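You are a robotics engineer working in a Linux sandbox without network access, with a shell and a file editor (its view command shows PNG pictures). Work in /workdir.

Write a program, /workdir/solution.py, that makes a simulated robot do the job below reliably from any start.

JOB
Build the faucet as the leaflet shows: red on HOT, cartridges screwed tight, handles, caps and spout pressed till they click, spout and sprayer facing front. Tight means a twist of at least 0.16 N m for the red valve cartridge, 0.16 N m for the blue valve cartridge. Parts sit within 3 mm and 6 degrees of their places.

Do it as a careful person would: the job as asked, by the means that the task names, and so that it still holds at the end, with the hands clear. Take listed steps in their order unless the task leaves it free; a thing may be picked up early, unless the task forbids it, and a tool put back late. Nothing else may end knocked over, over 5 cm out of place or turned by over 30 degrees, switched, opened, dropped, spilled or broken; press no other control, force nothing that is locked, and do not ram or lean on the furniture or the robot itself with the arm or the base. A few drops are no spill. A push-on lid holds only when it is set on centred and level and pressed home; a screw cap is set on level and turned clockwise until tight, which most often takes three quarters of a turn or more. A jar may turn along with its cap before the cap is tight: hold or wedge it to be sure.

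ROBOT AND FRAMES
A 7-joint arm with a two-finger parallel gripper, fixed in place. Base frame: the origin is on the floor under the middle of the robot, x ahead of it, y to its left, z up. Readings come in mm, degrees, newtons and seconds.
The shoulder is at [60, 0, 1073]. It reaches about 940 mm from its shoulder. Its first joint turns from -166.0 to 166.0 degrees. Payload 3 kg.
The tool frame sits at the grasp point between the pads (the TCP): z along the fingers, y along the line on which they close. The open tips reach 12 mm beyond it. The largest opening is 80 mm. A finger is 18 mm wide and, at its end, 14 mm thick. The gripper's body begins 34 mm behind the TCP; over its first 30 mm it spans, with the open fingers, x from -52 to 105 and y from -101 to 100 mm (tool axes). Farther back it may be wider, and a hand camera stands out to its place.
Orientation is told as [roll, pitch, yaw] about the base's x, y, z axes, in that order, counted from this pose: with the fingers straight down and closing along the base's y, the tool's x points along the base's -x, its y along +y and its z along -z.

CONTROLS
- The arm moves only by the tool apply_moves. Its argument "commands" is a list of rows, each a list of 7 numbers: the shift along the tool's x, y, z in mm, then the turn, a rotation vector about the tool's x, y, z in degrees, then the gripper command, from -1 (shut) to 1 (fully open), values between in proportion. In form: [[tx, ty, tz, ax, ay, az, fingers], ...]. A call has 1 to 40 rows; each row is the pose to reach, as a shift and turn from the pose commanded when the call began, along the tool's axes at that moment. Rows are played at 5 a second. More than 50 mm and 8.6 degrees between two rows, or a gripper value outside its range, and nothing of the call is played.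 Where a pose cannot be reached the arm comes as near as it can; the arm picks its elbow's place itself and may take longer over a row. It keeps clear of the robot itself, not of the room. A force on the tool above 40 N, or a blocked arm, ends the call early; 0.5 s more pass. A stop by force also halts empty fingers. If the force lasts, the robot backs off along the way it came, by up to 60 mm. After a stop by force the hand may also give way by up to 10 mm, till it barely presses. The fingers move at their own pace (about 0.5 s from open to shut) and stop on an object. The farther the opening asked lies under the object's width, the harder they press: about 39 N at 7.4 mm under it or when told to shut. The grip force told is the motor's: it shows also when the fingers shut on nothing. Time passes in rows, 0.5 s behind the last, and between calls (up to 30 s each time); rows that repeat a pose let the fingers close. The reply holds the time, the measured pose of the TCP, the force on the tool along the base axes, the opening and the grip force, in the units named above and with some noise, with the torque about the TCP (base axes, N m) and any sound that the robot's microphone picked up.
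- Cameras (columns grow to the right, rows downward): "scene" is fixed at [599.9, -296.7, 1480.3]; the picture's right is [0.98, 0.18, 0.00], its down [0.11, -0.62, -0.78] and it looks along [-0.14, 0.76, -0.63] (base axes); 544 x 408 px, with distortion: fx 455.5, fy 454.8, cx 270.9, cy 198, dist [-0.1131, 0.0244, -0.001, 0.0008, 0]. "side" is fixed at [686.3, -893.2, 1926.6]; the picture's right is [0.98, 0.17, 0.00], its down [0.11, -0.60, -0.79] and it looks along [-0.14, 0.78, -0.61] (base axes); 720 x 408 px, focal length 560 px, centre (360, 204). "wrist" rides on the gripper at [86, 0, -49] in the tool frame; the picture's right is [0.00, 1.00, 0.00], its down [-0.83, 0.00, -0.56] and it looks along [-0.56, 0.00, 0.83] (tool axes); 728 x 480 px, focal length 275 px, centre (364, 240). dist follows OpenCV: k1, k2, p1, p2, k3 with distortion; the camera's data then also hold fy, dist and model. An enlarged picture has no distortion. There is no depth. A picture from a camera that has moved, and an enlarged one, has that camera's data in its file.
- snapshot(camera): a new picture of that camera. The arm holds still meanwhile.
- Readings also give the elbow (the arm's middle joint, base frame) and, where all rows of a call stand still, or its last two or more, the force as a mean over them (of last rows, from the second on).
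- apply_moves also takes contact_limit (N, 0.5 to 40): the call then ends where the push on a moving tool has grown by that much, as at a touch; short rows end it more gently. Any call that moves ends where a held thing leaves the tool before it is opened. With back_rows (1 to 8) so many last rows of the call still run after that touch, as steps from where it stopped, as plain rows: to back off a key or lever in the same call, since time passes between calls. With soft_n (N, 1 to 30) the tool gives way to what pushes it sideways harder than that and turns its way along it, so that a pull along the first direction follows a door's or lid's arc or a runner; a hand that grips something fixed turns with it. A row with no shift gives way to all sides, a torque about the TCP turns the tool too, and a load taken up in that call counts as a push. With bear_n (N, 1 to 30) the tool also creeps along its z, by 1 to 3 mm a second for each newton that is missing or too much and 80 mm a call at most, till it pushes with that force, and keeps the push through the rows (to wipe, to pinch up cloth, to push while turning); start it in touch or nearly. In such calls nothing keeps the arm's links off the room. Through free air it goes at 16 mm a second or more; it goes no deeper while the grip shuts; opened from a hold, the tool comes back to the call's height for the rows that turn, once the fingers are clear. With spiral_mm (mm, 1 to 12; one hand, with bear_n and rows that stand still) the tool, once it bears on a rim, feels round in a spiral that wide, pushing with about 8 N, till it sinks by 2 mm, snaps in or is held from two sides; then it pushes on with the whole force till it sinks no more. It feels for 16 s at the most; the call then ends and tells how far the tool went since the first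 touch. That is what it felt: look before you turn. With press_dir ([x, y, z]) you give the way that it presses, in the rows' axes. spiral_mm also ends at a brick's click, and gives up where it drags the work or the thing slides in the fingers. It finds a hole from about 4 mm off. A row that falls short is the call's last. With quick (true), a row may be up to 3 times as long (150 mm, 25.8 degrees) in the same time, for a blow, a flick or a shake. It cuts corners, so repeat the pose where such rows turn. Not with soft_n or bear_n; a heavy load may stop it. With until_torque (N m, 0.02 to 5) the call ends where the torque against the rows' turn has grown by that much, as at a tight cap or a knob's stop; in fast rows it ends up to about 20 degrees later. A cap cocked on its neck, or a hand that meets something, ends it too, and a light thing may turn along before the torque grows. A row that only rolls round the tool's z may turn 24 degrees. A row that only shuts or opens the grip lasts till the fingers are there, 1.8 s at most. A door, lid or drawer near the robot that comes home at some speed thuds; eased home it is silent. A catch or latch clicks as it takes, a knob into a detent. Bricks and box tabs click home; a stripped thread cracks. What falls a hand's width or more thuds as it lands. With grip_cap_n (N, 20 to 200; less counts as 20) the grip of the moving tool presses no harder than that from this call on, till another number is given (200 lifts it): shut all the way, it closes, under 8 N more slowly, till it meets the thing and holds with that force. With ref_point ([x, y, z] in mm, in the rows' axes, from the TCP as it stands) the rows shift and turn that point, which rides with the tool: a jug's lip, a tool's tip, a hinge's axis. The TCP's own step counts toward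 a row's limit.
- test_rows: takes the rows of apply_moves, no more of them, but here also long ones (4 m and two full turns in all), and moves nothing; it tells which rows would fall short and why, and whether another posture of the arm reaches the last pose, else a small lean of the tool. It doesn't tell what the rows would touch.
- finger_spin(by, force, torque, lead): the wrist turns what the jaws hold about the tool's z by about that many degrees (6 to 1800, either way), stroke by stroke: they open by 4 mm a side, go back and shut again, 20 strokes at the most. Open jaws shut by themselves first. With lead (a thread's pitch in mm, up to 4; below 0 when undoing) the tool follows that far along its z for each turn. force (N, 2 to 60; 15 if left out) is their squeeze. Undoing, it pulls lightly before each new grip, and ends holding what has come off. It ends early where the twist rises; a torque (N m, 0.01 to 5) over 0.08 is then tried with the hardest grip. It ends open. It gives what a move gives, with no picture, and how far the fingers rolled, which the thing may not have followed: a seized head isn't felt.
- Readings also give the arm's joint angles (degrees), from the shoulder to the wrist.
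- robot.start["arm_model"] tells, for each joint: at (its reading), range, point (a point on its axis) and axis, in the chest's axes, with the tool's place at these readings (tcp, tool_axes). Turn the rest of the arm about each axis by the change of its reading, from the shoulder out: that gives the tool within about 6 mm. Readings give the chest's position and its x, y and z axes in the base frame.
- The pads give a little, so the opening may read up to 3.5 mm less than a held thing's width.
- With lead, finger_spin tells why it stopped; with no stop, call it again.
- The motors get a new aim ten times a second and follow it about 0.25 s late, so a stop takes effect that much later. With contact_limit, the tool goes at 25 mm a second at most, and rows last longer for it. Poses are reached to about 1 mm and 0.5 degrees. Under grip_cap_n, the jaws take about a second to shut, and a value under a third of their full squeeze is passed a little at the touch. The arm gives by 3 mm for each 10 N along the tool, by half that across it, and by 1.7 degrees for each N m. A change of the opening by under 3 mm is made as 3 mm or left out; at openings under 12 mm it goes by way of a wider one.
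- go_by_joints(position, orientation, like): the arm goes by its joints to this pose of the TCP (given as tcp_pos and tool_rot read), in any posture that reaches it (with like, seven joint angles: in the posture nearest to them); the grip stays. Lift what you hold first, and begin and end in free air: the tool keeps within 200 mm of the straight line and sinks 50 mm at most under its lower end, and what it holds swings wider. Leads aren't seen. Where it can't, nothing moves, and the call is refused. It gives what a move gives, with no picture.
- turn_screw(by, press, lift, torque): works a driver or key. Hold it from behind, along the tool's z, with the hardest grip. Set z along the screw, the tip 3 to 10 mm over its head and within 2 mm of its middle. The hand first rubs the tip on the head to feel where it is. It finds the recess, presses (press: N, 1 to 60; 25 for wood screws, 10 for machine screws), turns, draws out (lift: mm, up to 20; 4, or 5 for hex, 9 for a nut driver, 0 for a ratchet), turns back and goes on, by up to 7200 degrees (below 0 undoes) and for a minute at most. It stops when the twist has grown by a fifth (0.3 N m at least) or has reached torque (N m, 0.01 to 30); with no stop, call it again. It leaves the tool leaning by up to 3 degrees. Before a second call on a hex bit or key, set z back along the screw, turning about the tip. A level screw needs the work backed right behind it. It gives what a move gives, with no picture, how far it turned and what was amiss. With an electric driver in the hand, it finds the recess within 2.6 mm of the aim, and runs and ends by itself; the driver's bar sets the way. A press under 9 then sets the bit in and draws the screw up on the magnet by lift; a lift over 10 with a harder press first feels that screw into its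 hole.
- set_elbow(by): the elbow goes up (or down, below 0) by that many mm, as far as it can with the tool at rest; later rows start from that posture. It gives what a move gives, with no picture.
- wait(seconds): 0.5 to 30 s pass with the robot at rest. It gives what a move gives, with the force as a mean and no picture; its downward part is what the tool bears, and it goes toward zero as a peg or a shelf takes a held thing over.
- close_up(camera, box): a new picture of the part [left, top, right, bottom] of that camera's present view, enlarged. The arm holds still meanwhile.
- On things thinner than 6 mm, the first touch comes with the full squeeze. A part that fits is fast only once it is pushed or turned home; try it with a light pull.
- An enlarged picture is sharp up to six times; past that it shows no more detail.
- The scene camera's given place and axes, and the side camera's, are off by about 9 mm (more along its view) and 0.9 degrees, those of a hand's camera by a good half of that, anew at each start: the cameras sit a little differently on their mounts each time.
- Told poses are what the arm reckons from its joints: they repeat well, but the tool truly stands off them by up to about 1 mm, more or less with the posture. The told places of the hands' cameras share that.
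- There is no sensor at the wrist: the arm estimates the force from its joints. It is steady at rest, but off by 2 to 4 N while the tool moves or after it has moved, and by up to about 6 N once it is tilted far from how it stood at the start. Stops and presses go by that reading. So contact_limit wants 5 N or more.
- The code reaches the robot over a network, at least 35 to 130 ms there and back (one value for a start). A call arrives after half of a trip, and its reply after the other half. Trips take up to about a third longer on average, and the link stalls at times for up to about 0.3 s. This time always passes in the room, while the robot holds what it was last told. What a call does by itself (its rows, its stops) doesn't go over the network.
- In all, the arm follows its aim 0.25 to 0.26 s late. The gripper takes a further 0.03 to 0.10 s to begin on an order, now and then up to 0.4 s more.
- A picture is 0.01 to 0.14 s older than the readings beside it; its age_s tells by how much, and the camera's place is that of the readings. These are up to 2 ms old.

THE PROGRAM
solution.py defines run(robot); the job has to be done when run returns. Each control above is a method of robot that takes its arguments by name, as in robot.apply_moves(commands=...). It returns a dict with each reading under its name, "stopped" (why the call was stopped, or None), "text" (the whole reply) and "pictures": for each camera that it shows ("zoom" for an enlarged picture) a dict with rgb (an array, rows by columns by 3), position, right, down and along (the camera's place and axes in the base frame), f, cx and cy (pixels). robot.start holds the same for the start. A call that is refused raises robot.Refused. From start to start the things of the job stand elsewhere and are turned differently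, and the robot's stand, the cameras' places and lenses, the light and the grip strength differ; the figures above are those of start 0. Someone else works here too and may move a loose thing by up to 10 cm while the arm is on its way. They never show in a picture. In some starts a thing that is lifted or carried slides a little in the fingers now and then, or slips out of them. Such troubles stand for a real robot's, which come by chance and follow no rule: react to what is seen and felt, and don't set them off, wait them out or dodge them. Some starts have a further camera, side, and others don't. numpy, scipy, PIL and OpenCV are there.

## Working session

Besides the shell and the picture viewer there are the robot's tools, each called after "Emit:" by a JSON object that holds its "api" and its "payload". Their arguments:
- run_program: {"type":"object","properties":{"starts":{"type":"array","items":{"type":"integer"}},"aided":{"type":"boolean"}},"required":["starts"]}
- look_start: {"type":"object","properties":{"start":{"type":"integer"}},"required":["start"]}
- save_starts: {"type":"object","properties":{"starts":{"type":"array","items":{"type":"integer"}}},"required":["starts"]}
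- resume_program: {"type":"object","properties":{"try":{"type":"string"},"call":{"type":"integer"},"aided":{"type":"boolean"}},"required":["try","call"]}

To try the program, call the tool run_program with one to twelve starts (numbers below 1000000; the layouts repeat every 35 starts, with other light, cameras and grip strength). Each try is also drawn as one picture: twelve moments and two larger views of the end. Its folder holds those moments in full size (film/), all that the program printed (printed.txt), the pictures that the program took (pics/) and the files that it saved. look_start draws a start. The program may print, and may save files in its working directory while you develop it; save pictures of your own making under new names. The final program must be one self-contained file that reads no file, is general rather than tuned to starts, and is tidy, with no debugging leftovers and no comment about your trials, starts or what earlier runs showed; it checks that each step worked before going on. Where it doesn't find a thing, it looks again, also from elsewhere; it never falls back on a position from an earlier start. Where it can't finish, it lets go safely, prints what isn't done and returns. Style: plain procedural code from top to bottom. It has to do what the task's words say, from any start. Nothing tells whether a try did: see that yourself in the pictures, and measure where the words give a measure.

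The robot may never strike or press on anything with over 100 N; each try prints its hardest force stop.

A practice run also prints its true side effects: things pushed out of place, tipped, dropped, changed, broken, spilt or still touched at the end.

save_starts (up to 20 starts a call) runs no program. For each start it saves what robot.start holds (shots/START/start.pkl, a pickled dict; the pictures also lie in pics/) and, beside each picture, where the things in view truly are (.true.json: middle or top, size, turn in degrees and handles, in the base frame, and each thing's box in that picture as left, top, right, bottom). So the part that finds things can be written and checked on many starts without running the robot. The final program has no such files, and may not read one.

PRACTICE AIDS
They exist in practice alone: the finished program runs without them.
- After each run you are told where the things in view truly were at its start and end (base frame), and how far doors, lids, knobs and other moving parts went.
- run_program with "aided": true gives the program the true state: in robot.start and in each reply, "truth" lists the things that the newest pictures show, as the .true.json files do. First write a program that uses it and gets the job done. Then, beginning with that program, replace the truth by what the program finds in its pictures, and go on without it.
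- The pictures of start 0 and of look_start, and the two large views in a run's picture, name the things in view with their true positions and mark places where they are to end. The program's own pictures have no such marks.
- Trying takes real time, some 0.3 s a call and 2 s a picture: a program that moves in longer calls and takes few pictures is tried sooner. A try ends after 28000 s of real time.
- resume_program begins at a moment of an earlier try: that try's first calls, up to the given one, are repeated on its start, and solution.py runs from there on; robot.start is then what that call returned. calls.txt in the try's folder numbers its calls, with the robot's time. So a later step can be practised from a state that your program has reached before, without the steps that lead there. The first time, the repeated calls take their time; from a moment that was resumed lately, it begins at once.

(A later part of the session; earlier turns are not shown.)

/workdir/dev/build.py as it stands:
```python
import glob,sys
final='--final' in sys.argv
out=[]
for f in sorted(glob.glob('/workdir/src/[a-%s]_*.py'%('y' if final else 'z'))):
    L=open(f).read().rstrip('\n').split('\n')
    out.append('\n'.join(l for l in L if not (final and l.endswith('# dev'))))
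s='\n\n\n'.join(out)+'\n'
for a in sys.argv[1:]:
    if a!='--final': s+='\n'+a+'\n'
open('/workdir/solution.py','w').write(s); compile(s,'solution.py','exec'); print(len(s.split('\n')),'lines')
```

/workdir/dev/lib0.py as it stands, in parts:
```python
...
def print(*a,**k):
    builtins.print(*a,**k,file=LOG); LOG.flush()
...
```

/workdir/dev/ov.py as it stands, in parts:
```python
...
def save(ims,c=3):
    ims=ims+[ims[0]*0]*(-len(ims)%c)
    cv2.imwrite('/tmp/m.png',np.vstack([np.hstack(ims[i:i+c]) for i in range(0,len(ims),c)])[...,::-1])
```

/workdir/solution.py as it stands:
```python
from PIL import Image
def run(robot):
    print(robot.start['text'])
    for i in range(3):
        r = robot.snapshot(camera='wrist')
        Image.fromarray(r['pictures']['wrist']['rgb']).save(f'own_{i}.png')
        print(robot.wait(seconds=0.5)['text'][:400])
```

```bash
cd /workdir && cp /tmp/solution_final_042.py solution.py && ls runs/*/log.txt | wc -l; for f in $(grep -l "slipped out" runs/*/log.txt); do r=$(basename $(dirname $f)); case $r in 039*|040*|041*|037*|038*) continue;; esac; grep -B3 "TROUBLE.*slipped out" $f | grep "left the tool\|TROUBLE" | sed 's/F \[.*\] w/w/; s/j \[[^]]*\]//; s/stopped in//; s/the held thing left the tool.*//' | cut -c1-130 | paste - - | sed "s/^/$r/" | tr -s ' '; done
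```

```text
177
017_start5 . apply 7 t 425.0 [608.7, 398.3, 998.3] w 0.0 [ 2 57 37] row 7: 	TROUBLE the spout slipped out of the fingers
017_start6 . apply 7 t 111.2 [385.6, 659.3, 821.9] w 0.0 [ 0 68 -181] row 7: 	TROUBLE the red cartridge slipped out of the fingers
017_start6 . apply 7 t 860.3 [477.6, 281.0, 815.5] w 0.0 [ 0 34 0] row 5: 	TROUBLE the valve cover slipped out of the fingers
020_start1 . apply 7 t 729.8 [733.9, -143.6, 1005.0] w 0.0 [ 2 59 37] row 7: 	TROUBLE the spout slipped out of the fingers
020_start5 . apply 13 t 93.2 [573.6, 181.7, 880.2] w 0.0 [-1 35 -4] row 11: 	TROUBLE the red cartridge slipped out of the fingers
020_start7 . apply 7 t 274.9 [668.1, 478.4, 820.0] w 0.0 [ 0 58 -102] row 7: 	TROUBLE the blue cartridge slipped out of the fingers
020_start7 . apply 14 t 345.8 [586.9, 234.0, 855.2] w 0.0 [-16 36 70] row 13: 	TROUBLE the blue cartridge slipped out of the fingers
020_start7 . apply 7 t 397.9 [561.5, 227.8, 814.3] w 0.0 [ -41 48 -135] row 7: 	TROUBLE the blue cartridge slipped out of the fingers
020_start7 . apply 7 t 809.8 [598.6, 265.9, 813.3] w 0.0 [ 2 43 -13] row 6: 	TROUBLE the blue handle slipped out of the fingers
021_start5 . apply 21 t 474.9 [592.0, 421.7, 972.3] w 0.0 [ 0 58 77] row 8: 	TROUBLE the valve cover slipped out of the fingers
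021_start5 . apply 7 t 529.2 [595.7, 461.9, 831.3] w 0.0 [-1 48 90] row 7: 	TROUBLE the valve cover slipped out of the fingers
021_start8 . apply 7 t 799.0 [502.6, -160.4, 821.9] w 0.0 [-7 32 24] row 7: 	TROUBLE the spout collar slipped out of the fingers
021_start8 . apply 7 t 899.2 [768.5, 252.1, 999.7] w 0.0 [ -3 70 -71] row 7: 	TROUBLE the spout slipped out of the fingers
022_start10 . apply 13 t 392.5 [740.9, 343.5, 894.4] w 0.0 [ 0 62 -35] row 6: 	TROUBLE the valve cover slipped out of the fingers
022_start15 . apply 10 t 498.8 [445.4, 633.7, 894.7] w 0.0 [ 1 59 -53] row 8: 	TROUBLE the red handle slipped out of the fingers
023_start29 . apply 28 t 782.2 [441.1, 212.6, 923.6] w 0.0 [ 0 36 -40] row 12: 	TROUBLE the sprayer slipped out of the fingers
023_start31 . apply 13 t 661.4 [475.0, 197.0, 894.3] w 0.0 [ 0 42 0] row 4: 	TROUBLE the blue handle slipped out of the fingers
023_start33 . apply 7 t 928.9 [287.5, 740.6, 999.5] w 0.0 [ 1 70 24] row 6: 	TROUBLE the spout slipped out of the fingers
024_start29 . apply 12 t 641.6 [344.6, 354.3, 880.9] w 0.0 [ 1 39 -2] row 4: 	TROUBLE the spout collar slipped out of the fingers
024_start33 . apply 7 t 531.9 [602.7, 247.1, 826.2] w 0.0 [ 0 34 0] row 7: 	TROUBLE the blue handle slipped out of the fingers
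025_start1 . apply 40 t 153.3 [150.4, -558.0, 986.3] w 0.0 [ -29 51 -105] row 6: 	TROUBLE the red cartridge slipped out of the fingers
025_start1 . apply 9 t 625.7 [534.9, -137.4, 895.2] w 0.0 [ 0 45 -1] row 4: 	TROUBLE the red handle slipped out of the fingers
025_start10 . apply 17 t 94.9 [645.4, 472.5, 893.4] w 0.0 [-27 31 -56] row 16: 	TROUBLE the red cartridge slipped out of the fingers
025_start10 . apply 11 t 452.9 [764.9, 311.2, 894.3] w 0.0 [ 0 64 -49] row 4: 	TROUBLE the valve cover slipped out of the fingers
025_start10 . apply 7 t 854.2 [603.3, 309.5, 826.5] w 0.0 [ 48 57 -48] row 7: 	TROUBLE the blue handle slipped out of the fingers
025_start10 . apply 7 t 1430.2 [730.2, 357.9, 899.4] w 0.0 [ 0 61 18] row 7: 	TROUBLE the sprayer slipped out of the fingers
025_start7 . apply 22 t 486.6 [497.6, 459.7, 883.8] w 0.0 [-21 52 36] row 14: 	TROUBLE the valve cover slipped out of the fingers
025_start7 . apply 10 t 1474.0 [601.2, 357.2, 1060.3] w 0.0 [ 0 66 0] row 10: 	TROUBLE the sprayer slipped out of the fingers
025_start7 . apply 7 t 1532.7 [672.2, 308.6, 821.7] w 0.0 [-13 19 -43] row 7: 	TROUBLE the sprayer slipped out of the fingers
025_start7 . apply 28 t 1620.4 [433.4, 342.2, 1089.3] w 0.0 [ 36 32 -20] row 21: 	TROUBLE the sprayer slipped out of the fingers
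025_start8 . apply 26 t 348.4 [716.8, -161.4, 894.4] w 0.0 [-110 60 34] row 25: 	TROUBLE the blue cartridge slipped out of the fingers
025_start8 . apply 23 t 1242.7 [582.7, 69.2, 1063.2] w 0.0 [ -2 60 -41] row 15: 	TROUBLE the spout slipped out of the fingers
025_start8 . apply 7 t 1310.7 [609.4, -120.9, 806.2] w 0.0 [ -63 28 -108] row 5: 	TROUBLE the spout slipped out of the fingers
025_start8 . apply 7 t 1378.2 [610.9, -120.9, 814.8] w 0.0 [ -60 27 -106] row 6: 	TROUBLE the spout slipped out of the fingers
025_start8 . apply 12 t 1904.4 [679.8, 131.2, 1087.3] w 0.0 [ 0 69 0] row 12: 	TROUBLE the sprayer slipped out of the fingers
027_start29 . apply 23 t 87.8 [302.7, 596.1, 900.5] w 0.0 [ 0 46 -67] row 8: 	TROUBLE the red cartridge slipped out of the fingers
028_start44 . apply 7 t 482.4 [674.8, -165.2, 809.1] w 0.0 [ 0 36 0] row 5: 	TROUBLE the red handle slipped out of the fingers
029_start52 . apply 8 t 90.5 [323.5, 664.5, 860.3] w 0.0 [ -2 38 -13] row 5: 	TROUBLE the red cartridge slipped out of the fingers
029_start52 . apply 17 t 380.1 [635.3, 415.7, 864.4] w 0.0 [ 0 50 71] row 5: 	TROUBLE the blue cartridge slipped out of the fingers
029_start52 . apply 7 t 708.3 [620.1, 415.8, 811.9] w 0.0 [ 22 17 -97] row 5: 	TROUBLE the blue cartridge slipped out of the fingers
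029_start53 . apply 7 t 493.1 [586.0, -231.1, 810.5] w 0.0 [ 0 30 0] row 5: 	TROUBLE the blue handle slipped out of the fingers
029_start53 . apply 7 t 768.7 [766.9, -349.9, 885.1] w 0.0 [ -4 58 -27] row 5: 	TROUBLE the sprayer slipped out of the fingers
029_start54 . apply 25 t 743.2 [229.0, -381.2, 877.9] w 0.0 [ -4 46 -160] row 4: 	TROUBLE the spout collar slipped out of the fingers
029_start54 . apply 7 t 798.3 [220.1, -376.7, 803.8] w 0.0 [ -4 25 -169] row 5: 	TROUBLE the spout collar slipped out of the fingers
029_start54 . apply 7 t 852.3 [218.3, -377.2, 799.1] w 0.0 [-27 28 34] row 5: 	TROUBLE the spout collar slipped out of the fingers
029_start55 . apply 14 t 673.6 [712.3, -393.6, 886.1] w 0.0 [ -5 47 -30] row 4: 	TROUBLE the valve cover slipped out of the fingers
030_start63 . apply 9 t 750.2 [570.4, 410.0, 923.5] w 0.0 [ 0 49 -7] row 5: 	TROUBLE the sprayer slipped out of the fingers
030_start64 . apply 17 t 94.6 [307.3, 588.3, 899.6] w 0.0 [ 0 45 -21] row 6: 	TROUBLE the red cartridge slipped out of the fingers
030_start64 . apply 23 t 751.2 [232.6, 671.6, 1099.8] w 0.0 [ 1 73 -105] row 9: 	TROUBLE the spout slipped out of the fingers
030_start69 . apply 7 t 405.3 [295.6, -242.4, 832.3] w 0.0 [ 0 36 0] row 7: 	TROUBLE the valve cover slipped out of the fingers
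034_start70 . apply 9 t 558.2 [382.9, 455.0, 823.4] w 0.0 [ 0 30 0] row 1: 	TROUBLE the red cap slipped out of the fingers
034_start75 . apply 7 t 766.3 [630.4, 360.7, 991.4] w 0.0 [ -1 56 -28] row 6: 	TROUBLE the spout slipped out of the fingers
034_start80 . apply 29 t 719.6 [611.2, 302.2, 803.1] w 0.0 [ -61 27 -107] row 29: 	TROUBLE the spout collar slipped out of the fingers
034_start81 . apply 35 t 136.0 [545.1, -306.8, 943.5] w 0.0 [-55 25 -86] row 5: 	TROUBLE the red cartridge slipped out of the fingers
034_start83 . apply 17 t 95.9 [690.0, 135.2, 897.8] w 0.0 [ 0 46 -26] row 8: 	TROUBLE the red cartridge slipped out of the fingers
035_start87 . apply 7 t 240.7 [665.4, 396.7, 836.7] w 0.0 [ 0 50 30] row 7: 	TROUBLE the blue cartridge slipped out of the fingers
035_start87 . apply 14 t 513.3 [553.5, 397.5, 893.3] w 0.0 [ 0 45 2] row 10: 	TROUBLE the valve cover slipped out of the fingers
035_start91 . apply 7 t 530.6 [669.5, -174.8, 816.0] w 0.0 [ 0 36 0] row 6: 	TROUBLE the red handle slipped out of the fingers
035_start91 . apply 7 t 775.0 [309.4, -522.3, 806.3] w 0.0 [ 1 29 1] row 5: 	TROUBLE the spout collar slipped out of the fingers
035_start91 . apply 7 t 868.3 [844.0, -157.7, 992.9] w 0.0 [ 6 65 38] row 6: 	TROUBLE the spout slipped out of the fingers
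```

```bash
cd /workdir && cat dev/inject.py | head -40; sed -n '/^def strain_of/,/^def coordinates/p' src/c_plan.py | head -60; grep -n "hover" src/*.py | cut -c1-170 | head -30
```

```text
import random as _r
_RNG = _r.Random(); _DROPS = {}
def _drop(job):
    log('TROUBLE injected drop', job['held']['kind']['name'], in_hand(job)['pose'][0].round())
    name = job['held']['kind']['name']; job['held'] = None; w = job['opening']
    set_fingers(job, min(80, job['reading']['grip_width'] + 8)); play(job, [job['tool']] * 4); job['opening'] = 0
    raise Trouble('injected: ' + name)
def _due(job):
    key = len(job['built'])
    if key not in _DROPS:
        _DROPS[key] = _RNG.random() < (P_ROUND if job['held']['kind']['round'] else 1) and _RNG.choice(['lift', 'carry', 'carry'])
    return _DROPS[key]
_go = go
def go(job, pose, step=15, **options):
    if job['held'] and step == 8 and _due(job) == 'lift' and pose[0][2] > job['tool'][0][2] + 40:
        _DROPS[len(job['built'])] = False
        _go(job, shifted(job['tool'], _RNG.uniform(15, 50) * UP), 8); _drop(job)
    return _go(job, pose, step, **options)
_travel = travel
def travel(job, goal):
    if job['held'] and _due(job):
        _DROPS[len(job['built'])] = False
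        poses = plan_route(job['tool'], job['reading']['joint angles'][6], goal, load_balls(job), obstacles(job), True)
        follow(job, poses[:max(1, int(len(poses) * _RNG.random()))]); _drop(job)
    return _travel(job, goal)
_log_things = log_things
def log_things(job):
    _log_things(job)
    built = [k['name'] for k, _ in job['built']]
    for t in job['robot'].snapshot(camera='scene').get('truth', []):
        log('  truth', {k: v for k, v in t.items() if k not in ('box', 'handles')})
P_ROUND = 0.15
def strain_of(poses, balls, blocks):
    return strain(np.array([pose[0] for pose in poses]), np.array([pose[1] for pose in poses]), balls, blocks)


# ---------------------------------------------------------------- choosing grasps

def round_grasps(height, ways):
    """Rows of tool poses all round a part's axis, one for each way: a lean, a skew and how far aside and back."""
    rows = []
    for lean, skew, aside, back in ways:
        rots = [pointing(spin, lean) @ yawed(skew) for spin in range(0, 360, 15)]
        cost = abs(back - 3) * (1.5 + 2 * abs(np.sin(np.radians(lean)))) + 3 * abs(aside)
        rows.append(([(height * UP + rot @ [aside, 0, -back], rot) for rot in rots], cost))
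    return rows


def spout_grasps():
    spots = [(arc_point(angle), turn([angle, 0, 0]), abs(angle - 60) * 0.15) for angle in np.arange(7.5, 175, 15)]
    spots += [(height * UP, np.eye(3), 15) for height in (100, 130)]
    leans = np.r_[-142.5:-30:7.5, 37.5:150:7.5]
    ways = list(product(range(0, 360, 30), leans, [1])) + list(product((0, 180), leans, [4.5]))
    return [([backed((place, tube @ pointing(spin, lean)), back)],
             cost + abs(abs(lean) - 90) / 10 + abs(spin % 180 - 90) * 0.3 + back)
            for place, tube, cost in spots for spin, lean, back in ways]


def sprayer_grasps():
    ways = list(product([95], (90, 270), range(-60, 61, 5), [3]))
    ways += product((50, 65, 80), range(0, 360, 15), np.r_[-120:-30:7.5, 37.5:121:7.5], (1, 5))
    return [([backed((height * UP, pointing(spin, lean)), back)], 0 if height == 95 else 10 + back)
            for height, spin, lean, back in ways]


def tube_grasps(piece, heights):
    """Tool poses all round a solid's axis at some heights on it, leaning far either way."""
    ways = product(heights, np.arange(0, 360, 7.5), np.r_[-150:-29:7.5, 30:151:7.5], (4, 8))
    return [([chain((piece['at'], piece['axes'].T), backed((height * UP, pointing(spin, lean)), back))], back)
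            for height, spin, lean, back in ways]


def make_grip(kind, width, rows, exact):
    """Tool poses in a part's frame that close on one width, in rows that hold it alike, with a cost for each row."""
    places, rots = (np.array([[pose[i] for pose in row] for row, _ in rows]) for i in (0, 1))
    balls = hand_balls(width + 2 * GAP)
    points = places[:, :1] + balls[:, :3] @ rots[:, 0].transpose(0, 2, 1)
    free = (gaps(points, blocks_of(kind['shape'], (np.zeros(3), np.eye(3)))) - balls[:, 3]).min(1) > 1.5
    own = np.array([cost for _, cost in rows]) + (0 if exact else 40)
    return dict(width=width, exact=exact, places=places[free], rots=rots[free], own=own[free])


def round_grips(kind):
    width, length = kind['width'], kind['skin'][:, 2].max()
    square = [(lean, 0, 0, back) for lean, back in product(np.arange(-180, 180, 7.5), (0.5, 3, 5.5, 8, 10.5))
              if back * abs(np.sin(np.radians(lean))) < 6.5]
    grips = [make_grip(kind, width, round_grasps(kind['middle'][2], square), True)]
    for skew in (0, 30, 60, 90):
        ways = product(np.r_[-120:-59:15, 60:121:15], {skew, -skew}, (-4, 0, 4), (width / 5, width / 5 + 3))
        height = length / 2 if skew else kind['middle'][2]
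        grips.append(make_grip(kind, yawed(skew)[0] @ [width, -length, 0], round_grasps(height, ways), False))
    if 'stem' in kind:
src/a_vision.py:205:# The heights are those of the part's foot over the kit board: hover to aim from, entry where it first meets its mate,
src/a_vision.py:209:                     hover=63, entry=50.5, rest=41, home=36.5, joint='thread')
src/a_vision.py:214:                     hover=105, entry=89.6, rest=74, home=72.5, joint='click')
src/a_vision.py:219:                     hover=123, entry=111.5, rest=106, home=104, joint='click')
src/a_vision.py:223:                  hover=98, entry=67.5, rest=36.2, home=36.2, joint='loose')
src/a_vision.py:225:                   hover=94, entry=79.7, rest=36.2, home=36.2, joint='loose')
src/a_vision.py:227:                  hover=92, entry=79.7, rest=55.3, home=54, joint='click', stand=34)
src/a_vision.py:229:                    hover=60, entry=48, rest=22.3, home=22.3, joint='loose', stand=20)
src/c_plan.py:238:    return grasp_costs(grip, site['pose'], site['hover'], blocks).min(1)
src/c_plan.py:248:                entry=kind['entry'] - kind['rest'], hover=kind['hover'] - kind['rest'])
src/c_plan.py:264:                sites.append(dict(pose=pose, x=None, final=False, cost=40 * (rot[2, 2] < 0.5), hover=30))
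src/f_job.py:22:            thing['rise'] = max(kind['hover'] - foot[2], 12) if thing['on_body'] else 50
src/f_job.py:114:    costs = stop_costs(job['held']['width'], places, rots, site['hover'], obstacles(job))
src/f_job.py:124:    travel(job, shifted(goal, (site['hover'] + extra) * UP))
src/f_job.py:143:        hover = shifted(goal, site['hover'] * UP)
src/f_job.py:144:        distance, angle = apart(hover, job['tool'])
src/f_job.py:149:            go(job, hover, 8)
src/f_job.py:206:        go(job, shifted(job['tool'], (goal[0][2] + site['hover'] - job['tool'][0][2]) * UP), 6)
```

```bash
cd /workdir && python3 dev/build.py --final && cmp solution.py /tmp/solution_final_042.py && echo same
```

```text
1809 lines
same
```

Emit:
{"api": "run_program", "payload": {"starts": [120,121,122,123,124,125,126,127,128,129,130,131]}}

```text
start 120: the program ran to its end; ended at 756 s after 389 calls; force stops 0; side effects: none; picture: runs/045_start120/film.png
truly, at the start (base frame, mm): faucet body middle [597.0, 548.0, 792.0], turned -43.0 degrees; valve cover middle [194.0, 592.0, 770.0], turned 92.0 degrees; valve cover middle [510.0, 435.0, 770.0], turned -128.0 degrees; spout collar middle [221.0, 493.0, 757.0], turned -125.0 degrees; side sprayer middle [806.0, 283.0, 808.0], turned -45.0 degrees; red valve cartridge middle [388.0, 686.0, 778.0], turned -45.0 degrees; red ringed handle middle [281.0, 576.0, 771.0], turned -24.0 degrees; red index cap middle [356.0, 485.0, 759.0], turned -45.0 degrees; blue valve cartridge middle [727.0, 346.0, 778.0], turned -45.0 degrees; blue ringed handle middle [599.0, 240.0, 771.0], turned -45.0 degrees; blue index cap middle [525.0, 314.0, 759.0], turned -45.0 degrees; gooseneck spout middle [296.0,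 750.0, 860.0], turned -45.0 degrees; gray kit board middle [501.0, 459.0, 763.0], turned -45.0 degrees
truly, at the end (base frame, mm): faucet body middle [597.0, 548.0, 792.0], turned -43.0 degrees; valve cover middle [645.0, 504.0, 806.0], turned 37.0 degrees; valve cover middle [500.0, 641.0, 806.0], turned -98.0 degrees; spout collar middle [572.0, 571.0, 797.0], turned 87.0 degrees; side sprayer middle [694.0, 446.0, 830.0], turned -43.0 degrees; red valve cartridge middle [499.0, 641.0, 815.0], turned -99.0 degrees; red ringed handle middle [499.0, 641.0, 844.0], turned -40.0 degrees; red index cap middle [499.0, 641.0, 863.0], turned -81.0 degrees; blue valve cartridge middle [644.0, 503.0, 815.0], turned -15.0 degrees; blue ringed handle middle [644.0, 503.0, 844.0], turned -30.0 degrees; blue index cap middle [644.0, 503.0, 863.0], turned -39.0 degrees; gooseneck spout middle [533.0, 530.0, 916.0], turned -43.0 degrees; gray kit board middle [501.0, 460.0, 763.0], turned -45.0 degrees

start 121: the program ran to its end; ended at 749 s after 359 calls; force stops 0; side effects: none; picture: runs/045_start121/film.png
truly, at the start (base frame, mm): faucet body middle [497.0, 416.0, 792.0], turned -45.0 degrees; valve cover middle [194.0, 599.0, 770.0], turned 117.0 degrees; valve cover middle [729.0, 176.0, 770.0], turned -80.0 degrees; spout collar middle [396.0, 340.0, 761.0], turned 1.0 degrees; side sprayer middle [777.0, 236.0, 808.0], turned -47.0 degrees; red valve cartridge middle [372.0, 651.0, 778.0], turned -47.0 degrees; red ringed handle middle [262.0, 527.0, 771.0], turned -47.0 degrees; red index cap middle [334.0, 450.0, 759.0], turned -47.0 degrees; blue valve cartridge middle [700.0, 300.0, 778.0], turned -47.0 degrees; blue ringed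 handle middle [569.0, 199.0, 771.0], turned -47.0 degrees; blue index cap middle [525.0, 229.0, 759.0], turned -113.0 degrees; gooseneck spout middle [282.0, 717.0, 860.0], turned -47.0 degrees; gray kit board middle [478.0, 421.0, 763.0], turned -47.0 degrees
truly, at the end (base frame, mm): faucet body middle [497.0, 415.0, 792.0], turned -45.0 degrees; valve cover middle [401.0, 510.0, 806.0], turned 122.0 degrees; valve cover middle [543.0, 369.0, 806.0], turned 28.0 degrees; spout collar middle [472.0, 439.0, 797.0], turned 46.0 degrees; side sprayer middle [591.0, 311.0, 830.0], turned -44.0 degrees; red valve cartridge middle [401.0, 510.0, 815.0], turned -102.0 degrees; red ringed handle middle [401.0, 510.0, 844.0], turned -47.0 degrees; red index cap middle [401.0, 510.0, 863.0], turned -31.0 degrees; blue valve cartridge middle [543.0, 369.0, 815.0], turned -7.0 degrees; blue ringed handle middle [543.0, 369.0, 844.0], turned -38.0 degrees; blue index cap middle [543.0, 369.0, 863.0], turned -103.0 degrees; gooseneck spout middle [432.0, 400.0, 916.0], turned -45.0 degrees; gray kit board middle [478.0, 421.0, 763.0], turned -47.0 degrees

start 122: the program ran to its end; ended at 757 s after 375 calls; force stops 0; side effects: none; picture: runs/045_start122/film.png
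truly, at the start (base frame, mm): faucet body middle [468.0, 540.0, 792.0], turned -45.0 degrees; valve cover middle [575.0, 589.0, 770.0], turned -89.0 degrees; valve cover middle [632.0, 214.0, 770.0], turned -129.0 degrees; spout collar middle [345.0, 444.0, 761.0], turned 125.0 degrees; side sprayer middle [744.0, 334.0, 808.0], turned -45.0 degrees; red valve cartridge middle [328.0, 739.0, 778.0], turned -45.0 degrees; red ringed handle middle [221.0, 612.0, 771.0], turned -45.0 degrees; red index cap middle [253.0, 573.0, 759.0], turned 47.0 degrees; blue valve cartridge middle [665.0, 397.0, 778.0], turned -45.0 degrees; blue ringed handle middle [537.0, 292.0, 771.0], turned -45.0 degrees; blue index cap middle [459.0, 350.0, 759.0], turned -27.0 degrees; gooseneck spout middle [236.0, 803.0, 860.0], turned -46.0 degrees; gray kit board middle [440.0, 512.0, 763.0], turned -45.0 degrees
truly, at the end (base frame, mm): faucet body middle [468.0, 539.0, 792.0], turned -45.0 degrees; valve cover middle [373.0, 635.0, 806.0], turned -54.0 degrees; valve cover middle [513.0, 493.0, 806.0], turned -104.0 degrees; spout collar middle [443.0, 564.0, 797.0], turned 165.0 degrees; side sprayer middle [560.0, 434.0, 830.0], turned -45.0 degrees; red ringed handle middle [373.0, 635.0, 844.0], turned -56.0 degrees; red index cap middle [373.0, 635.0, 863.0], turned 41.0 degrees; blue valve cartridge middle [513.0, 493.0, 815.0], turned 15.0 degrees; blue ringed handle middle [513.0, 493.0, 844.0], turned -31.0 degrees; blue index cap middle [513.0, 493.0, 863.0], turned -21.0 degrees; gooseneck spout middle [402.0, 525.0, 916.0], turned -46.0 degrees; gray kit board middle [440.0, 512.0, 763.0], turned -45.0 degrees

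start 123: the program ran to its end; ended at 809 s after 410 calls; force stops 0; side effects: none; picture: runs/045_start123/film.png
truly, at the start (base frame, mm): faucet body middle [714.0, -11.0, 792.0], turned -91.0 degrees; valve cover middle [567.0, 5.0, 770.0], turned 104.0 degrees; valve cover middle [810.0, -183.0, 770.0], turned -116.0 degrees; spout collar middle [636.0, -330.0, 761.0], turned 45.0 degrees; side sprayer middle [760.0, -352.0, 808.0], turned -91.0 degrees; red valve cartridge middle [759.0, 229.0, 778.0], turned -91.0 degrees; red ringed handle middle [594.0, 217.0, 771.0], turned -91.0 degrees; red index cap middle [581.0, 115.0, 759.0], turned 116.0 degrees; blue valve cartridge middle [750.0, -251.0, 778.0], turned -91.0 degrees; blue ringed handle middle [585.0, -233.0, 771.0], turned -91.0 degrees; blue index cap middle [587.0, -128.0, 759.0], turned -91.0 degrees; gooseneck spout middle [740.0, 339.0, 860.0], turned -91.0 degrees; gray kit board middle [674.0, -10.0, 763.0], turned -91.0 degrees
truly, at the end (base frame, mm): faucet body middle [713.0, -11.0, 792.0], turned -91.0 degrees; valve cover middle [715.0, 124.0, 806.0], turned 118.0 degrees; valve cover middle [711.0, -76.0, 806.0], turned -146.0 degrees; spout collar middle [714.0, 24.0, 797.0], turned 117.0 degrees; side sprayer middle [702.0, -150.0, 830.0], turned -91.0 degrees; red valve cartridge middle [716.0, 124.0, 815.0], turned -143.0 degrees; red ringed handle middle [716.0, 124.0, 845.0], turned -101.0 degrees; red index cap middle [716.0, 124.0, 863.0], turned 112.0 degrees; blue valve cartridge middle [711.0, -76.0, 815.0], turned -31.0 degrees; blue ringed handle middle [711.0, -76.0, 844.0], turned -76.0 degrees; blue index cap middle [711.0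, -76.0, 863.0], turned -86.0 degrees; gooseneck spout middle [657.0, 25.0, 916.0], turned -90.0 degrees; gray kit board middle [675.0, -10.0, 763.0], turned -91.0 degrees

start 124: the program ran to its end; ended at 768 s after 387 calls; force stops 0; side effects: none; picture: runs/045_start124/film.png
truly, at the start (base frame, mm): faucet body middle [416.0, -500.0, 792.0], turned -142.0 degrees; valve cover middle [322.0, -227.0, 770.0], turned -158.0 degrees; valve cover middle [231.0, -783.0, 766.0], turned 36.0 degrees; spout collar middle [270.0, -335.0, 761.0], turned 103.0 degrees; side sprayer middle [142.0, -752.0, 808.0], turned -134.0 degrees; red valve cartridge middle [537.0, -328.0, 778.0], turned -134.0 degrees; red ringed handle middle [409.0, -224.0, 771.0], turned -134.0 degrees; red index cap middle [336.0, -299.0, 759.0], turned -134.0 degrees; blue valve cartridge middle [203.0, -672.0, 778.0], turned -134.0 degrees; blue ringed handle middle [106.0, -563.0, 771.0], turned -122.0 degrees; blue index cap middle [168.0, -471.0, 759.0], turned -134.0 degrees; gooseneck spout middle [600.0, -234.0, 860.0], turned -134.0 degrees; gray kit board middle [313.0, -444.0, 763.0], turned -134.0 degrees
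truly, at the end (base frame, mm): faucet body middle [416.0, -499.0, 792.0], turned -142.0 degrees; valve cover middle [522.0, -417.0, 806.0], turned -158.0 degrees; valve cover middle [365.0, -539.0, 806.0], turned 86.0 degrees; spout collar middle [444.0, -478.0, 797.0], turned 60.0 degrees; side sprayer middle [300.0, -579.0, 830.0], turned -142.0 degrees; red valve cartridge middle [522.0, -417.0, 815.0], turned 141.0 degrees; red ringed handle middle [522.0, -417.0, 844.0], turned -144.0 degrees; blue valve cartridge middle [364.0, -539.0, 815.0], turned -28.0 degrees; blue ringed handle middle [364.0, -539.0, 844.0], turned -96.0 degrees; blue index cap middle [364.0, -539.0, 863.0], turned -121.0 degrees; gooseneck spout middle [408.0, -434.0, 916.0], turned -141.0 degrees; gray kit board middle [313.0, -445.0, 763.0], turned -134.0 degrees; faucet leaflet middle [521.0, -669.0, 873.0], turned -135.0 degrees

start 125: the program ran to its end; ended at 922 s after 441 calls; force stops 0; side effects: none; picture: runs/045_start125/film.png
truly, at the start (base frame, mm): faucet body middle [615.0, -122.0, 792.0], turned -95.0 degrees; valve cover middle [676.0, 107.0, 770.0], turned 155.0 degrees; valve cover middle [713.0, -391.0, 763.0], turned 19.0 degrees; spout collar middle [352.0, -209.0, 759.0], turned -106.0 degrees; side sprayer middle [616.0, -477.0, 808.0], turned -90.0 degrees; red valve cartridge middle [594.0, 122.0, 767.0], turned 108.0 degrees; red ringed handle middle [446.0, 99.0, 771.0], turned -58.0 degrees; red index cap middle [438.0, -17.0, 759.0], turned -90.0 degrees; blue valve cartridge middle [604.0, -377.0, 778.0], turned -90.0 degrees; blue ringed handle middle [439.0, -362.0, 771.0], turned -90.0 degrees; blue index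 cap middle [439.0, -257.0, 759.0], turned -90.0 degrees; gooseneck spout middle [582.0, 214.0, 860.0], turned -90.0 degrees
truly, at the end (base frame, mm): faucet body middle [614.0, -122.0, 792.0], turned -95.0 degrees; valve cover middle [626.0, 13.0, 806.0], turned 170.0 degrees; valve cover middle [609.0, -187.0, 806.0], turned 63.0 degrees; spout collar middle [617.0, -87.0, 797.0], turned -165.0 degrees; side sprayer middle [595.0, -261.0, 830.0], turned -94.0 degrees; red valve cartridge middle [626.0, 13.0, 815.0], turned -94.0 degrees; red ringed handle middle [626.0, 13.0, 844.0], turned -73.0 degrees; red index cap middle [626.0, 13.0, 863.0], turned -84.0 degrees; blue valve cartridge middle [609.0, -186.0, 815.0], turned -61.0 degrees; blue ringed handle middle [609.0, -186.0, 844.0], turned -65.0 degrees; blue index cap middle [609.0, -186.0, 863.0], turned -75.0 degrees; gooseneck spout middle [561.0, -82.0, 916.0], turned -95.0 degrees; gray kit board middle [524.0, -137.0, 763.0], turned -90.0 degrees

start 126: the program ran to its end; ended at 866 s after 452 calls; force stops 0; side effects: none; picture: runs/045_start126/film.png
truly, at the start (base frame, mm): faucet body middle [599.0, -408.0, 792.0], turned -136.0 degrees; valve cover middle [806.0, -194.0, 770.0], turned -34.0 degrees; valve cover middle [467.0, -325.0, 770.0], turned -176.0 degrees; spout collar middle [310.0, -522.0, 761.0], turned -37.0 degrees; side sprayer middle [392.0, -682.0, 808.0], turned -136.0 degrees; red valve cartridge middle [799.0, -269.0, 778.0], turned -136.0 degrees; red ringed handle middle [670.0, -174.0, 771.0], turned 61.0 degrees; red index cap middle [598.0, -235.0, 759.0], turned -136.0 degrees; blue valve cartridge middle [448.0, -634.0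, 766.0], turned -32.0 degrees; blue ringed handle middle [351.0, -475.0, 771.0], turned -136.0 degrees; blue index cap middle [409.0, -425.0, 759.0], turned -79.0 degrees; gooseneck spout middle [864.0, -177.0, 860.0], turned -136.0 degrees; gray kit board middle [571.0, -379.0, 763.0], turned -136.0 degrees
truly, at the end (base frame, mm): faucet body middle [599.0, -408.0, 792.0], turned -136.0 degrees; valve cover middle [696.0, -313.0, 806.0], turned -134.0 degrees; valve cover middle [553.0, -453.0, 806.0], turned 178.0 degrees; spout collar middle [624.0, -383.0, 797.0], turned 31.0 degrees; side sprayer middle [494.0, -500.0, 830.0], turned -136.0 degrees; red valve cartridge middle [696.0, -313.0, 815.0], turned -156.0 degrees; red ringed handle middle [696.0, -313.0, 844.0], turned 51.0 degrees; red index cap middle [696.0, -313.0, 863.0], turned -141.0 degrees; blue valve cartridge middle [553.0, -453.0, 815.0], turned 180.0 degrees; blue ringed handle middle [553.0, -453.0, 844.0], turned -91.0 degrees; blue index cap middle [553.0, -453.0, 863.0], turned -69.0 degrees; gooseneck spout middle [585.0, -342.0, 916.0], turned -136.0 degrees; gray kit board middle [571.0, -379.0, 763.0], turned -136.0 degrees

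start 127: the program ran to its end; ended at 1117 s after 570 calls; force stops 0; side effects: none; picture: runs/045_start127/film.png
truly, at the start (base frame, mm): faucet body middle [697.0, -426.0, 792.0], turned 43.0 degrees; valve cover middle [654.0, -75.0, 765.0], turned -71.0 degrees; valve cover middle [293.0, -430.0, 765.0], turned 46.0 degrees; spout collar middle [539.0, -285.0, 761.0], turned 40.0 degrees; side sprayer middle [403.0, -688.0, 808.0], turned -13.0 degrees; red valve cartridge middle [829.0, -267.0, 778.0], turned -135.0 degrees; red ringed handle middle [702.0, -134.0, 771.0], turned -38.0 degrees; red index cap middle [660.0, -192.0, 759.0], turned -142.0 degrees; blue valve cartridge middle [487.0, -605.0, 778.0], turned -135.0 degrees; blue ringed handle middle [364.0, -467.0, 771.0], turned -67.0 degrees; blue index cap middle [457.0, -403.0, 759.0], turned -135.0 degrees; gooseneck spout middle [893.0, -175.0, 860.0], turned -136.0 degrees; gray kit board middle [602.0, -379.0, 763.0], turned -135.0 degrees
truly, at the end (base frame, mm): faucet body middle [697.0, -425.0, 792.0], turned 43.0 degrees; valve cover middle [745.0, -382.0, 806.0], turned 51.0 degrees; valve cover middle [597.0, -517.0, 806.0], turned 121.0 degrees; spout collar middle [670.0, -449.0, 797.0], turned 71.0 degrees; side sprayer middle [805.0, -336.0, 830.0], turned 42.0 degrees; red valve cartridge middle [597.0, -517.0, 815.0], turned 169.0 degrees; red ringed handle middle [597.0, -517.0, 844.0], turned -68.0 degrees; red index cap middle [597.0, -517.0, 863.0], turned -165.0 degrees; blue valve cartridge middle [745.0, -381.0, 815.0], turned -80.0 degrees; blue ringed handle middle [745.0, -381.0, 844.0], turned -128.0 degrees; blue index cap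 middle [745.0, -381.0, 863.0], turned -120.0 degrees; gooseneck spout middle [709.0, -491.0, 916.0], turned 43.0 degrees; gray kit board middle [602.0, -379.0, 763.0], turned -135.0 degrees

start 128: the program ran to its end; ended at 950 s after 446 calls; force stops 0; side effects: none; picture: runs/045_start128/film.png
truly, at the start (base frame, mm): faucet body middle [496.0, 435.0, 792.0], turned -45.0 degrees; valve cover middle [458.0, 316.0, 770.0], turned 38.0 degrees; valve cover middle [417.0, 238.0, 770.0], turned 31.0 degrees; spout collar middle [259.0, 426.0, 761.0], turned -56.0 degrees; side sprayer middle [772.0, 230.0, 808.0], turned -45.0 degrees; red valve cartridge middle [356.0, 634.0, 778.0], turned -45.0 degrees; red ringed handle middle [249.0, 508.0, 771.0], turned -45.0 degrees; red index cap middle [322.0, 433.0, 759.0], turned -45.0 degrees; blue valve cartridge middle [693.0, 293.0, 778.0], turned -45.0 degrees; blue ringed handle middle [565.0, 188.0, 771.0], turned -45.0 degrees; blue index cap middle [491.0, 262.0, 759.0], turned -45.0 degrees; gooseneck spout middle [263.0, 698.0, 860.0], turned -46.0 degrees; gray kit board middle [467.0, 407.0, 763.0], turned -45.0 degrees
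truly, at the end (base frame, mm): faucet body middle [495.0, 435.0, 792.0], turned -45.0 degrees; valve cover middle [400.0, 530.0, 806.0], turned 52.0 degrees; valve cover middle [541.0, 389.0, 806.0], turned 32.0 degrees; spout collar middle [471.0, 459.0, 797.0], turned -30.0 degrees; side sprayer middle [588.0, 330.0, 830.0], turned -45.0 degrees; red ringed handle middle [400.0, 531.0, 844.0], turned -55.0 degrees; red index cap middle [400.0, 531.0, 863.0], turned -44.0 degrees; blue valve cartridge middle [541.0, 389.0, 815.0], turned 45.0 degrees; blue ringed handle middle [541.0, 389.0, 844.0], turned -25.0 degrees; blue index cap middle [541.0, 389.0, 863.0], turned -36.0 degrees; gooseneck spout middle [431.0, 419.0, 916.0], turned -45.0 degrees; gray kit board middle [467.0, 407.0, 763.0], turned -45.0 degrees

start 129: the program ran to its end; ended at 799 s after 409 calls; force stops 0; side effects: none; picture: runs/045_start129/film.png
truly, at the start (base frame, mm): faucet body middle [598.0, -383.0, 792.0], turned -151.0 degrees; valve cover middle [644.0, -51.0, 770.0], turned -158.0 degrees; valve cover middle [295.0, -382.0, 770.0], turned -45.0 degrees; spout collar middle [378.0, -524.0, 761.0], turned 101.0 degrees; side sprayer middle [364.0, -662.0, 808.0], turned -134.0 degrees; red valve cartridge middle [760.0, -238.0, 778.0], turned -134.0 degrees; red ringed handle middle [624.0, -144.0, 771.0], turned -72.0 degrees; red index cap middle [558.0, -209.0, 759.0], turned -134.0 degrees; blue valve cartridge middle [425.0, -582.0, 778.0], turned -134.0 degrees; blue ringed handle middle [317.0, -456.0, 771.0], turned -134.0 degrees; blue index cap middle [391.0, -380.0, 759.0], turned -134.0 degrees; gooseneck spout middle [823.0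, -145.0, 860.0], turned -135.0 degrees
truly, at the end (base frame, mm): faucet body middle [598.0, -382.0, 792.0], turned -151.0 degrees; valve cover middle [716.0, -317.0, 806.0], turned -178.0 degrees; valve cover middle [542.0, -414.0, 806.0], turned -15.0 degrees; spout collar middle [628.0, -365.0, 797.0], turned -179.0 degrees; side sprayer middle [472.0, -444.0, 830.0], turned -150.0 degrees; red valve cartridge middle [716.0, -316.0, 815.0], turned 132.0 degrees; red ringed handle middle [716.0, -316.0, 844.0], turned -82.0 degrees; red index cap middle [716.0, -316.0, 863.0], turned -136.0 degrees; blue valve cartridge middle [541.0, -414.0, 815.0], turned -60.0 degrees; blue ringed handle middle [541.0, -414.0, 844.0], turned -114.0 degrees; blue index cap middle [541.0, -414.0, 863.0], turned -125.0 degrees; gooseneck spout middle [600.0, -316.0, 916.0], turned -150.0 degrees; gray kit board middle [536.0, -354.0, 763.0], turned -134.0 degrees

start 130: the program ran to its end; ended at 903 s after 436 calls; force stops 0; side effects: none; picture: runs/045_start130/film.png
truly, at the start (base frame, mm): faucet body middle [420.0, 521.0, 792.0], turned -45.0 degrees; valve cover middle [112.0, 657.0, 770.0], turned -131.0 degrees; valve cover middle [495.0, 604.0, 770.0], turned 95.0 degrees; spout collar middle [401.0, 696.0, 761.0], turned 149.0 degrees; side sprayer middle [698.0, 319.0, 808.0], turned -45.0 degrees; red valve cartridge middle [278.0, 719.0, 778.0], turned -45.0 degrees; red ringed handle middle [173.0, 591.0, 771.0], turned -45.0 degrees; red index cap middle [247.0, 517.0, 759.0], turned -45.0 degrees; blue valve cartridge middle [617.0, 359.0, 767.0], turned -141.0 degrees; blue ringed handle middle [499.0, 268.0, 771.0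], turned 54.0 degrees; blue index cap middle [417.0, 348.0, 759.0], turned -45.0 degrees; gooseneck spout middle [185.0, 782.0, 860.0], turned -45.0 degrees; gray kit board middle [392.0, 493.0, 763.0], turned -45.0 degrees
truly, at the end (base frame, mm): faucet body middle [420.0, 521.0, 792.0], turned -45.0 degrees; valve cover middle [466.0, 475.0, 806.0], turned -135.0 degrees; valve cover middle [325.0, 616.0, 806.0], turned 104.0 degrees; spout collar middle [395.0, 545.0, 797.0], turned -131.0 degrees; side sprayer middle [514.0, 416.0, 830.0], turned -44.0 degrees; red valve cartridge middle [324.0, 616.0, 815.0], turned -139.0 degrees; red ringed handle middle [324.0, 616.0, 844.0], turned -55.0 degrees; red index cap middle [324.0, 616.0, 863.0], turned -50.0 degrees; blue valve cartridge middle [466.0, 475.0, 815.0], turned -80.0 degrees; blue ringed handle middle [466.0, 475.0, 844.0], turned 74.0 degrees; blue index cap middle [466.0, 475.0, 863.0], turned -16.0 degrees; gooseneck spout middle [355.0, 506.0, 916.0], turned -45.0 degrees; gray kit board middle [392.0, 493.0, 763.0], turned -45.0 degrees

start 131: the program ran to its end; ended at 819 s after 425 calls; force stops 0; side effects: none; picture: runs/045_start131/film.png
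truly, at the start (base frame, mm): faucet body middle [390.0, 517.0, 792.0], turned 70.0 degrees; valve cover middle [249.0, 660.0, 770.0], turned -90.0 degrees; valve cover middle [426.0, 250.0, 770.0], turned -171.0 degrees; spout collar middle [91.0, 604.0, 761.0], turned -133.0 degrees; side sprayer middle [707.0, 325.0, 808.0], turned -44.0 degrees; red valve cartridge middle [285.0, 723.0, 778.0], turned -44.0 degrees; red ringed handle middle [180.0, 595.0, 771.0], turned -44.0 degrees; red index cap middle [223.0, 572.0, 759.0], turned 77.0 degrees; blue valve cartridge middle [631.0, 359.0, 767.0], turned -67.0 degrees; blue ringed handle middle [501.0, 279.0, 771.0], turned -44.0 degrees; blue index cap middle [450.0, 331.0, 759.0], turned -122.0 degrees; gooseneck spout middle [191.0, 785.0, 860.0], turned -45.0 degrees
truly, at the end (base frame, mm): faucet body middle [390.0, 517.0, 792.0], turned 70.0 degrees; valve cover middle [413.0, 578.0, 806.0], turned -119.0 degrees; valve cover middle [343.0, 390.0, 806.0], turned -151.0 degrees; spout collar middle [378.0, 484.0, 797.0], turned 149.0 degrees; side sprayer middle [446.0, 646.0, 830.0], turned 70.0 degrees; red valve cartridge middle [344.0, 390.0, 815.0], turned -108.0 degrees; red ringed handle middle [344.0, 390.0, 844.0], turned -99.0 degrees; red index cap middle [344.0, 390.0, 863.0], turned 57.0 degrees; blue valve cartridge middle [413.0, 578.0, 815.0], turned -50.0 degrees; blue ringed handle middle [413.0, 578.0, 844.0], turned -19.0 degrees; blue index cap middle [413.0, 578.0, 863.0], turned -129.0 degrees; gooseneck spout middle [431.0, 465.0, 916.0], turned 70.0 degrees; gray kit board middle [400.0, 498.0, 763.0], turned -44.0 degrees
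```

```bash
cd /workdir && cat runs/045_*/printed.txt | grep -v '^$' | head; cat > /tmp/sv.py <<'E'
from PIL import Image, ImageDraw
import glob,os
def sheet(files,out,w=360,cols=4):
    ims=[]
    for f in files:
        im=Image.open(f).convert('RGB'); im.thumbnail((w,w*3//4)); d=ImageDraw.Draw(im); d.rectangle((0,0,190,14),fill='black'); d.text((3,2),f.split('/')[1][4:]+' '+os.path.basename(f),fill='yellow'); ims.append(im)
    rows=(len(ims)+cols-1)//cols
    S=Image.new('RGB',(w*cols,w*3//4*rows))
    for i,im in enumerate(ims): S.paste(im,(i%cols*w,i//cols*(w*3//4)))
    S.save(out)
before=[]
for run in sorted(glob.glob('runs/042_*'))+sorted(glob.glob('runs/045_*')):
    calls=[l.split() for l in open(run+'/calls.txt')]
    pics=[f for f in sorted(glob.glob(run+'/pics/*.png')) if not os.path.basename(f).startswith('000')]
    looks=[c for c in calls if c[3] in('snapshot','close_up')]
    seq=''.join('S' if c[3]=='snapshot' else 'z' for c in looks)
    import re
    out=[]
    for m in re.finditer('S{5,}',seq):
        if float(looks[m.start()][1])>70:
            a,b=int(looks[m.start()-1][0]),int(looks[m.start()][0])
            out.append((a,b,looks[m.start()][1]))
            if len(pics)==len(looks) and not(run.endswith('112') and a>400): before.append(pics[m.start()-1])
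    spins=sum(c[3]=='finger_spin' for c in calls)
    print(run[5:],len(pics),len(looks),'spins',spins,out)
sheet(before,'/tmp/before.png',300,5)
ends=[]
for s in (122,124,128):
    fs=sorted(glob.glob(f'runs/045_start{s}/pics/*_wrist.png'))
    zs=sorted(glob.glob(f'runs/045_start{s}/pics/*_zoom.png'))
    ends+=zs[-13:-9]
sheet(ends,'/tmp/ends.png')
E
python3 /tmp/sv.py
```

```text
042_start108 108 108 spins 6 []
042_start109 108 108 spins 6 []
042_start110 126 126 spins 6 [(169, 176, '514.9')]
042_start111 169 169 spins 6 [(154, 163, '488.5'), (185, 194, '561.0'), (216, 225, '625.7'), (247, 256, '697.1'), (370, 379, '885.9')]
042_start112 196 196 spins 6 [(76, 78, '227.4'), (336, 347, '761.2'), (382, 391, '845.5'), (405, 407, '872.6'), (425, 427, '918.4'), (441, 443, '945.8'), (459, 461, '975.2'), (475, 477, '1003.9'), (492, 494, '1032.9'), (508, 510, '1060.5'), (524, 527, '1090.3'), (541, 543, '1118.2')]
042_start113 119 119 spins 6 []
042_start114 122 122 spins 6 [(340, 345, '719.3')]
042_start115 139 139 spins 6 [(173, 175, '457.1'), (319, 334, '722.5')]
042_start116 125 125 spins 6 [(203, 205, '528.0')]
042_start117 109 109 spins 6 []
042_start118 116 116 spins 6 []
042_start119 110 110 spins 6 []
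045_start120 108 108 spins 6 []
045_start121 108 108 spins 6 []
045_start122 108 108 spins 6 []
045_start123 116 116 spins 6 []
045_start124 108 108 spins 6 []
045_start125 129 129 spins 6 [(166, 168, '482.8'), (330, 332, '751.0')]
045_start126 124 124 spins 6 [(357, 364, '745.3')]
045_start127 171 171 spins 6 [(129, 130, '409.3'), (147, 148, '440.6'), (166, 167, '476.8'), (185, 186, '515.1'), (203, 204, '546.6')]
045_start128 140 140 spins 6 [(114, 116, '369.5'), (253, 257, '606.9'), (301, 304, '714.0')]
045_start129 114 114 spins 6 [(208, 211, '506.7')]
045_start130 119 119 spins 6 []
045_start131 117 117 spins 6 [(273, 281, '608.3')]
```

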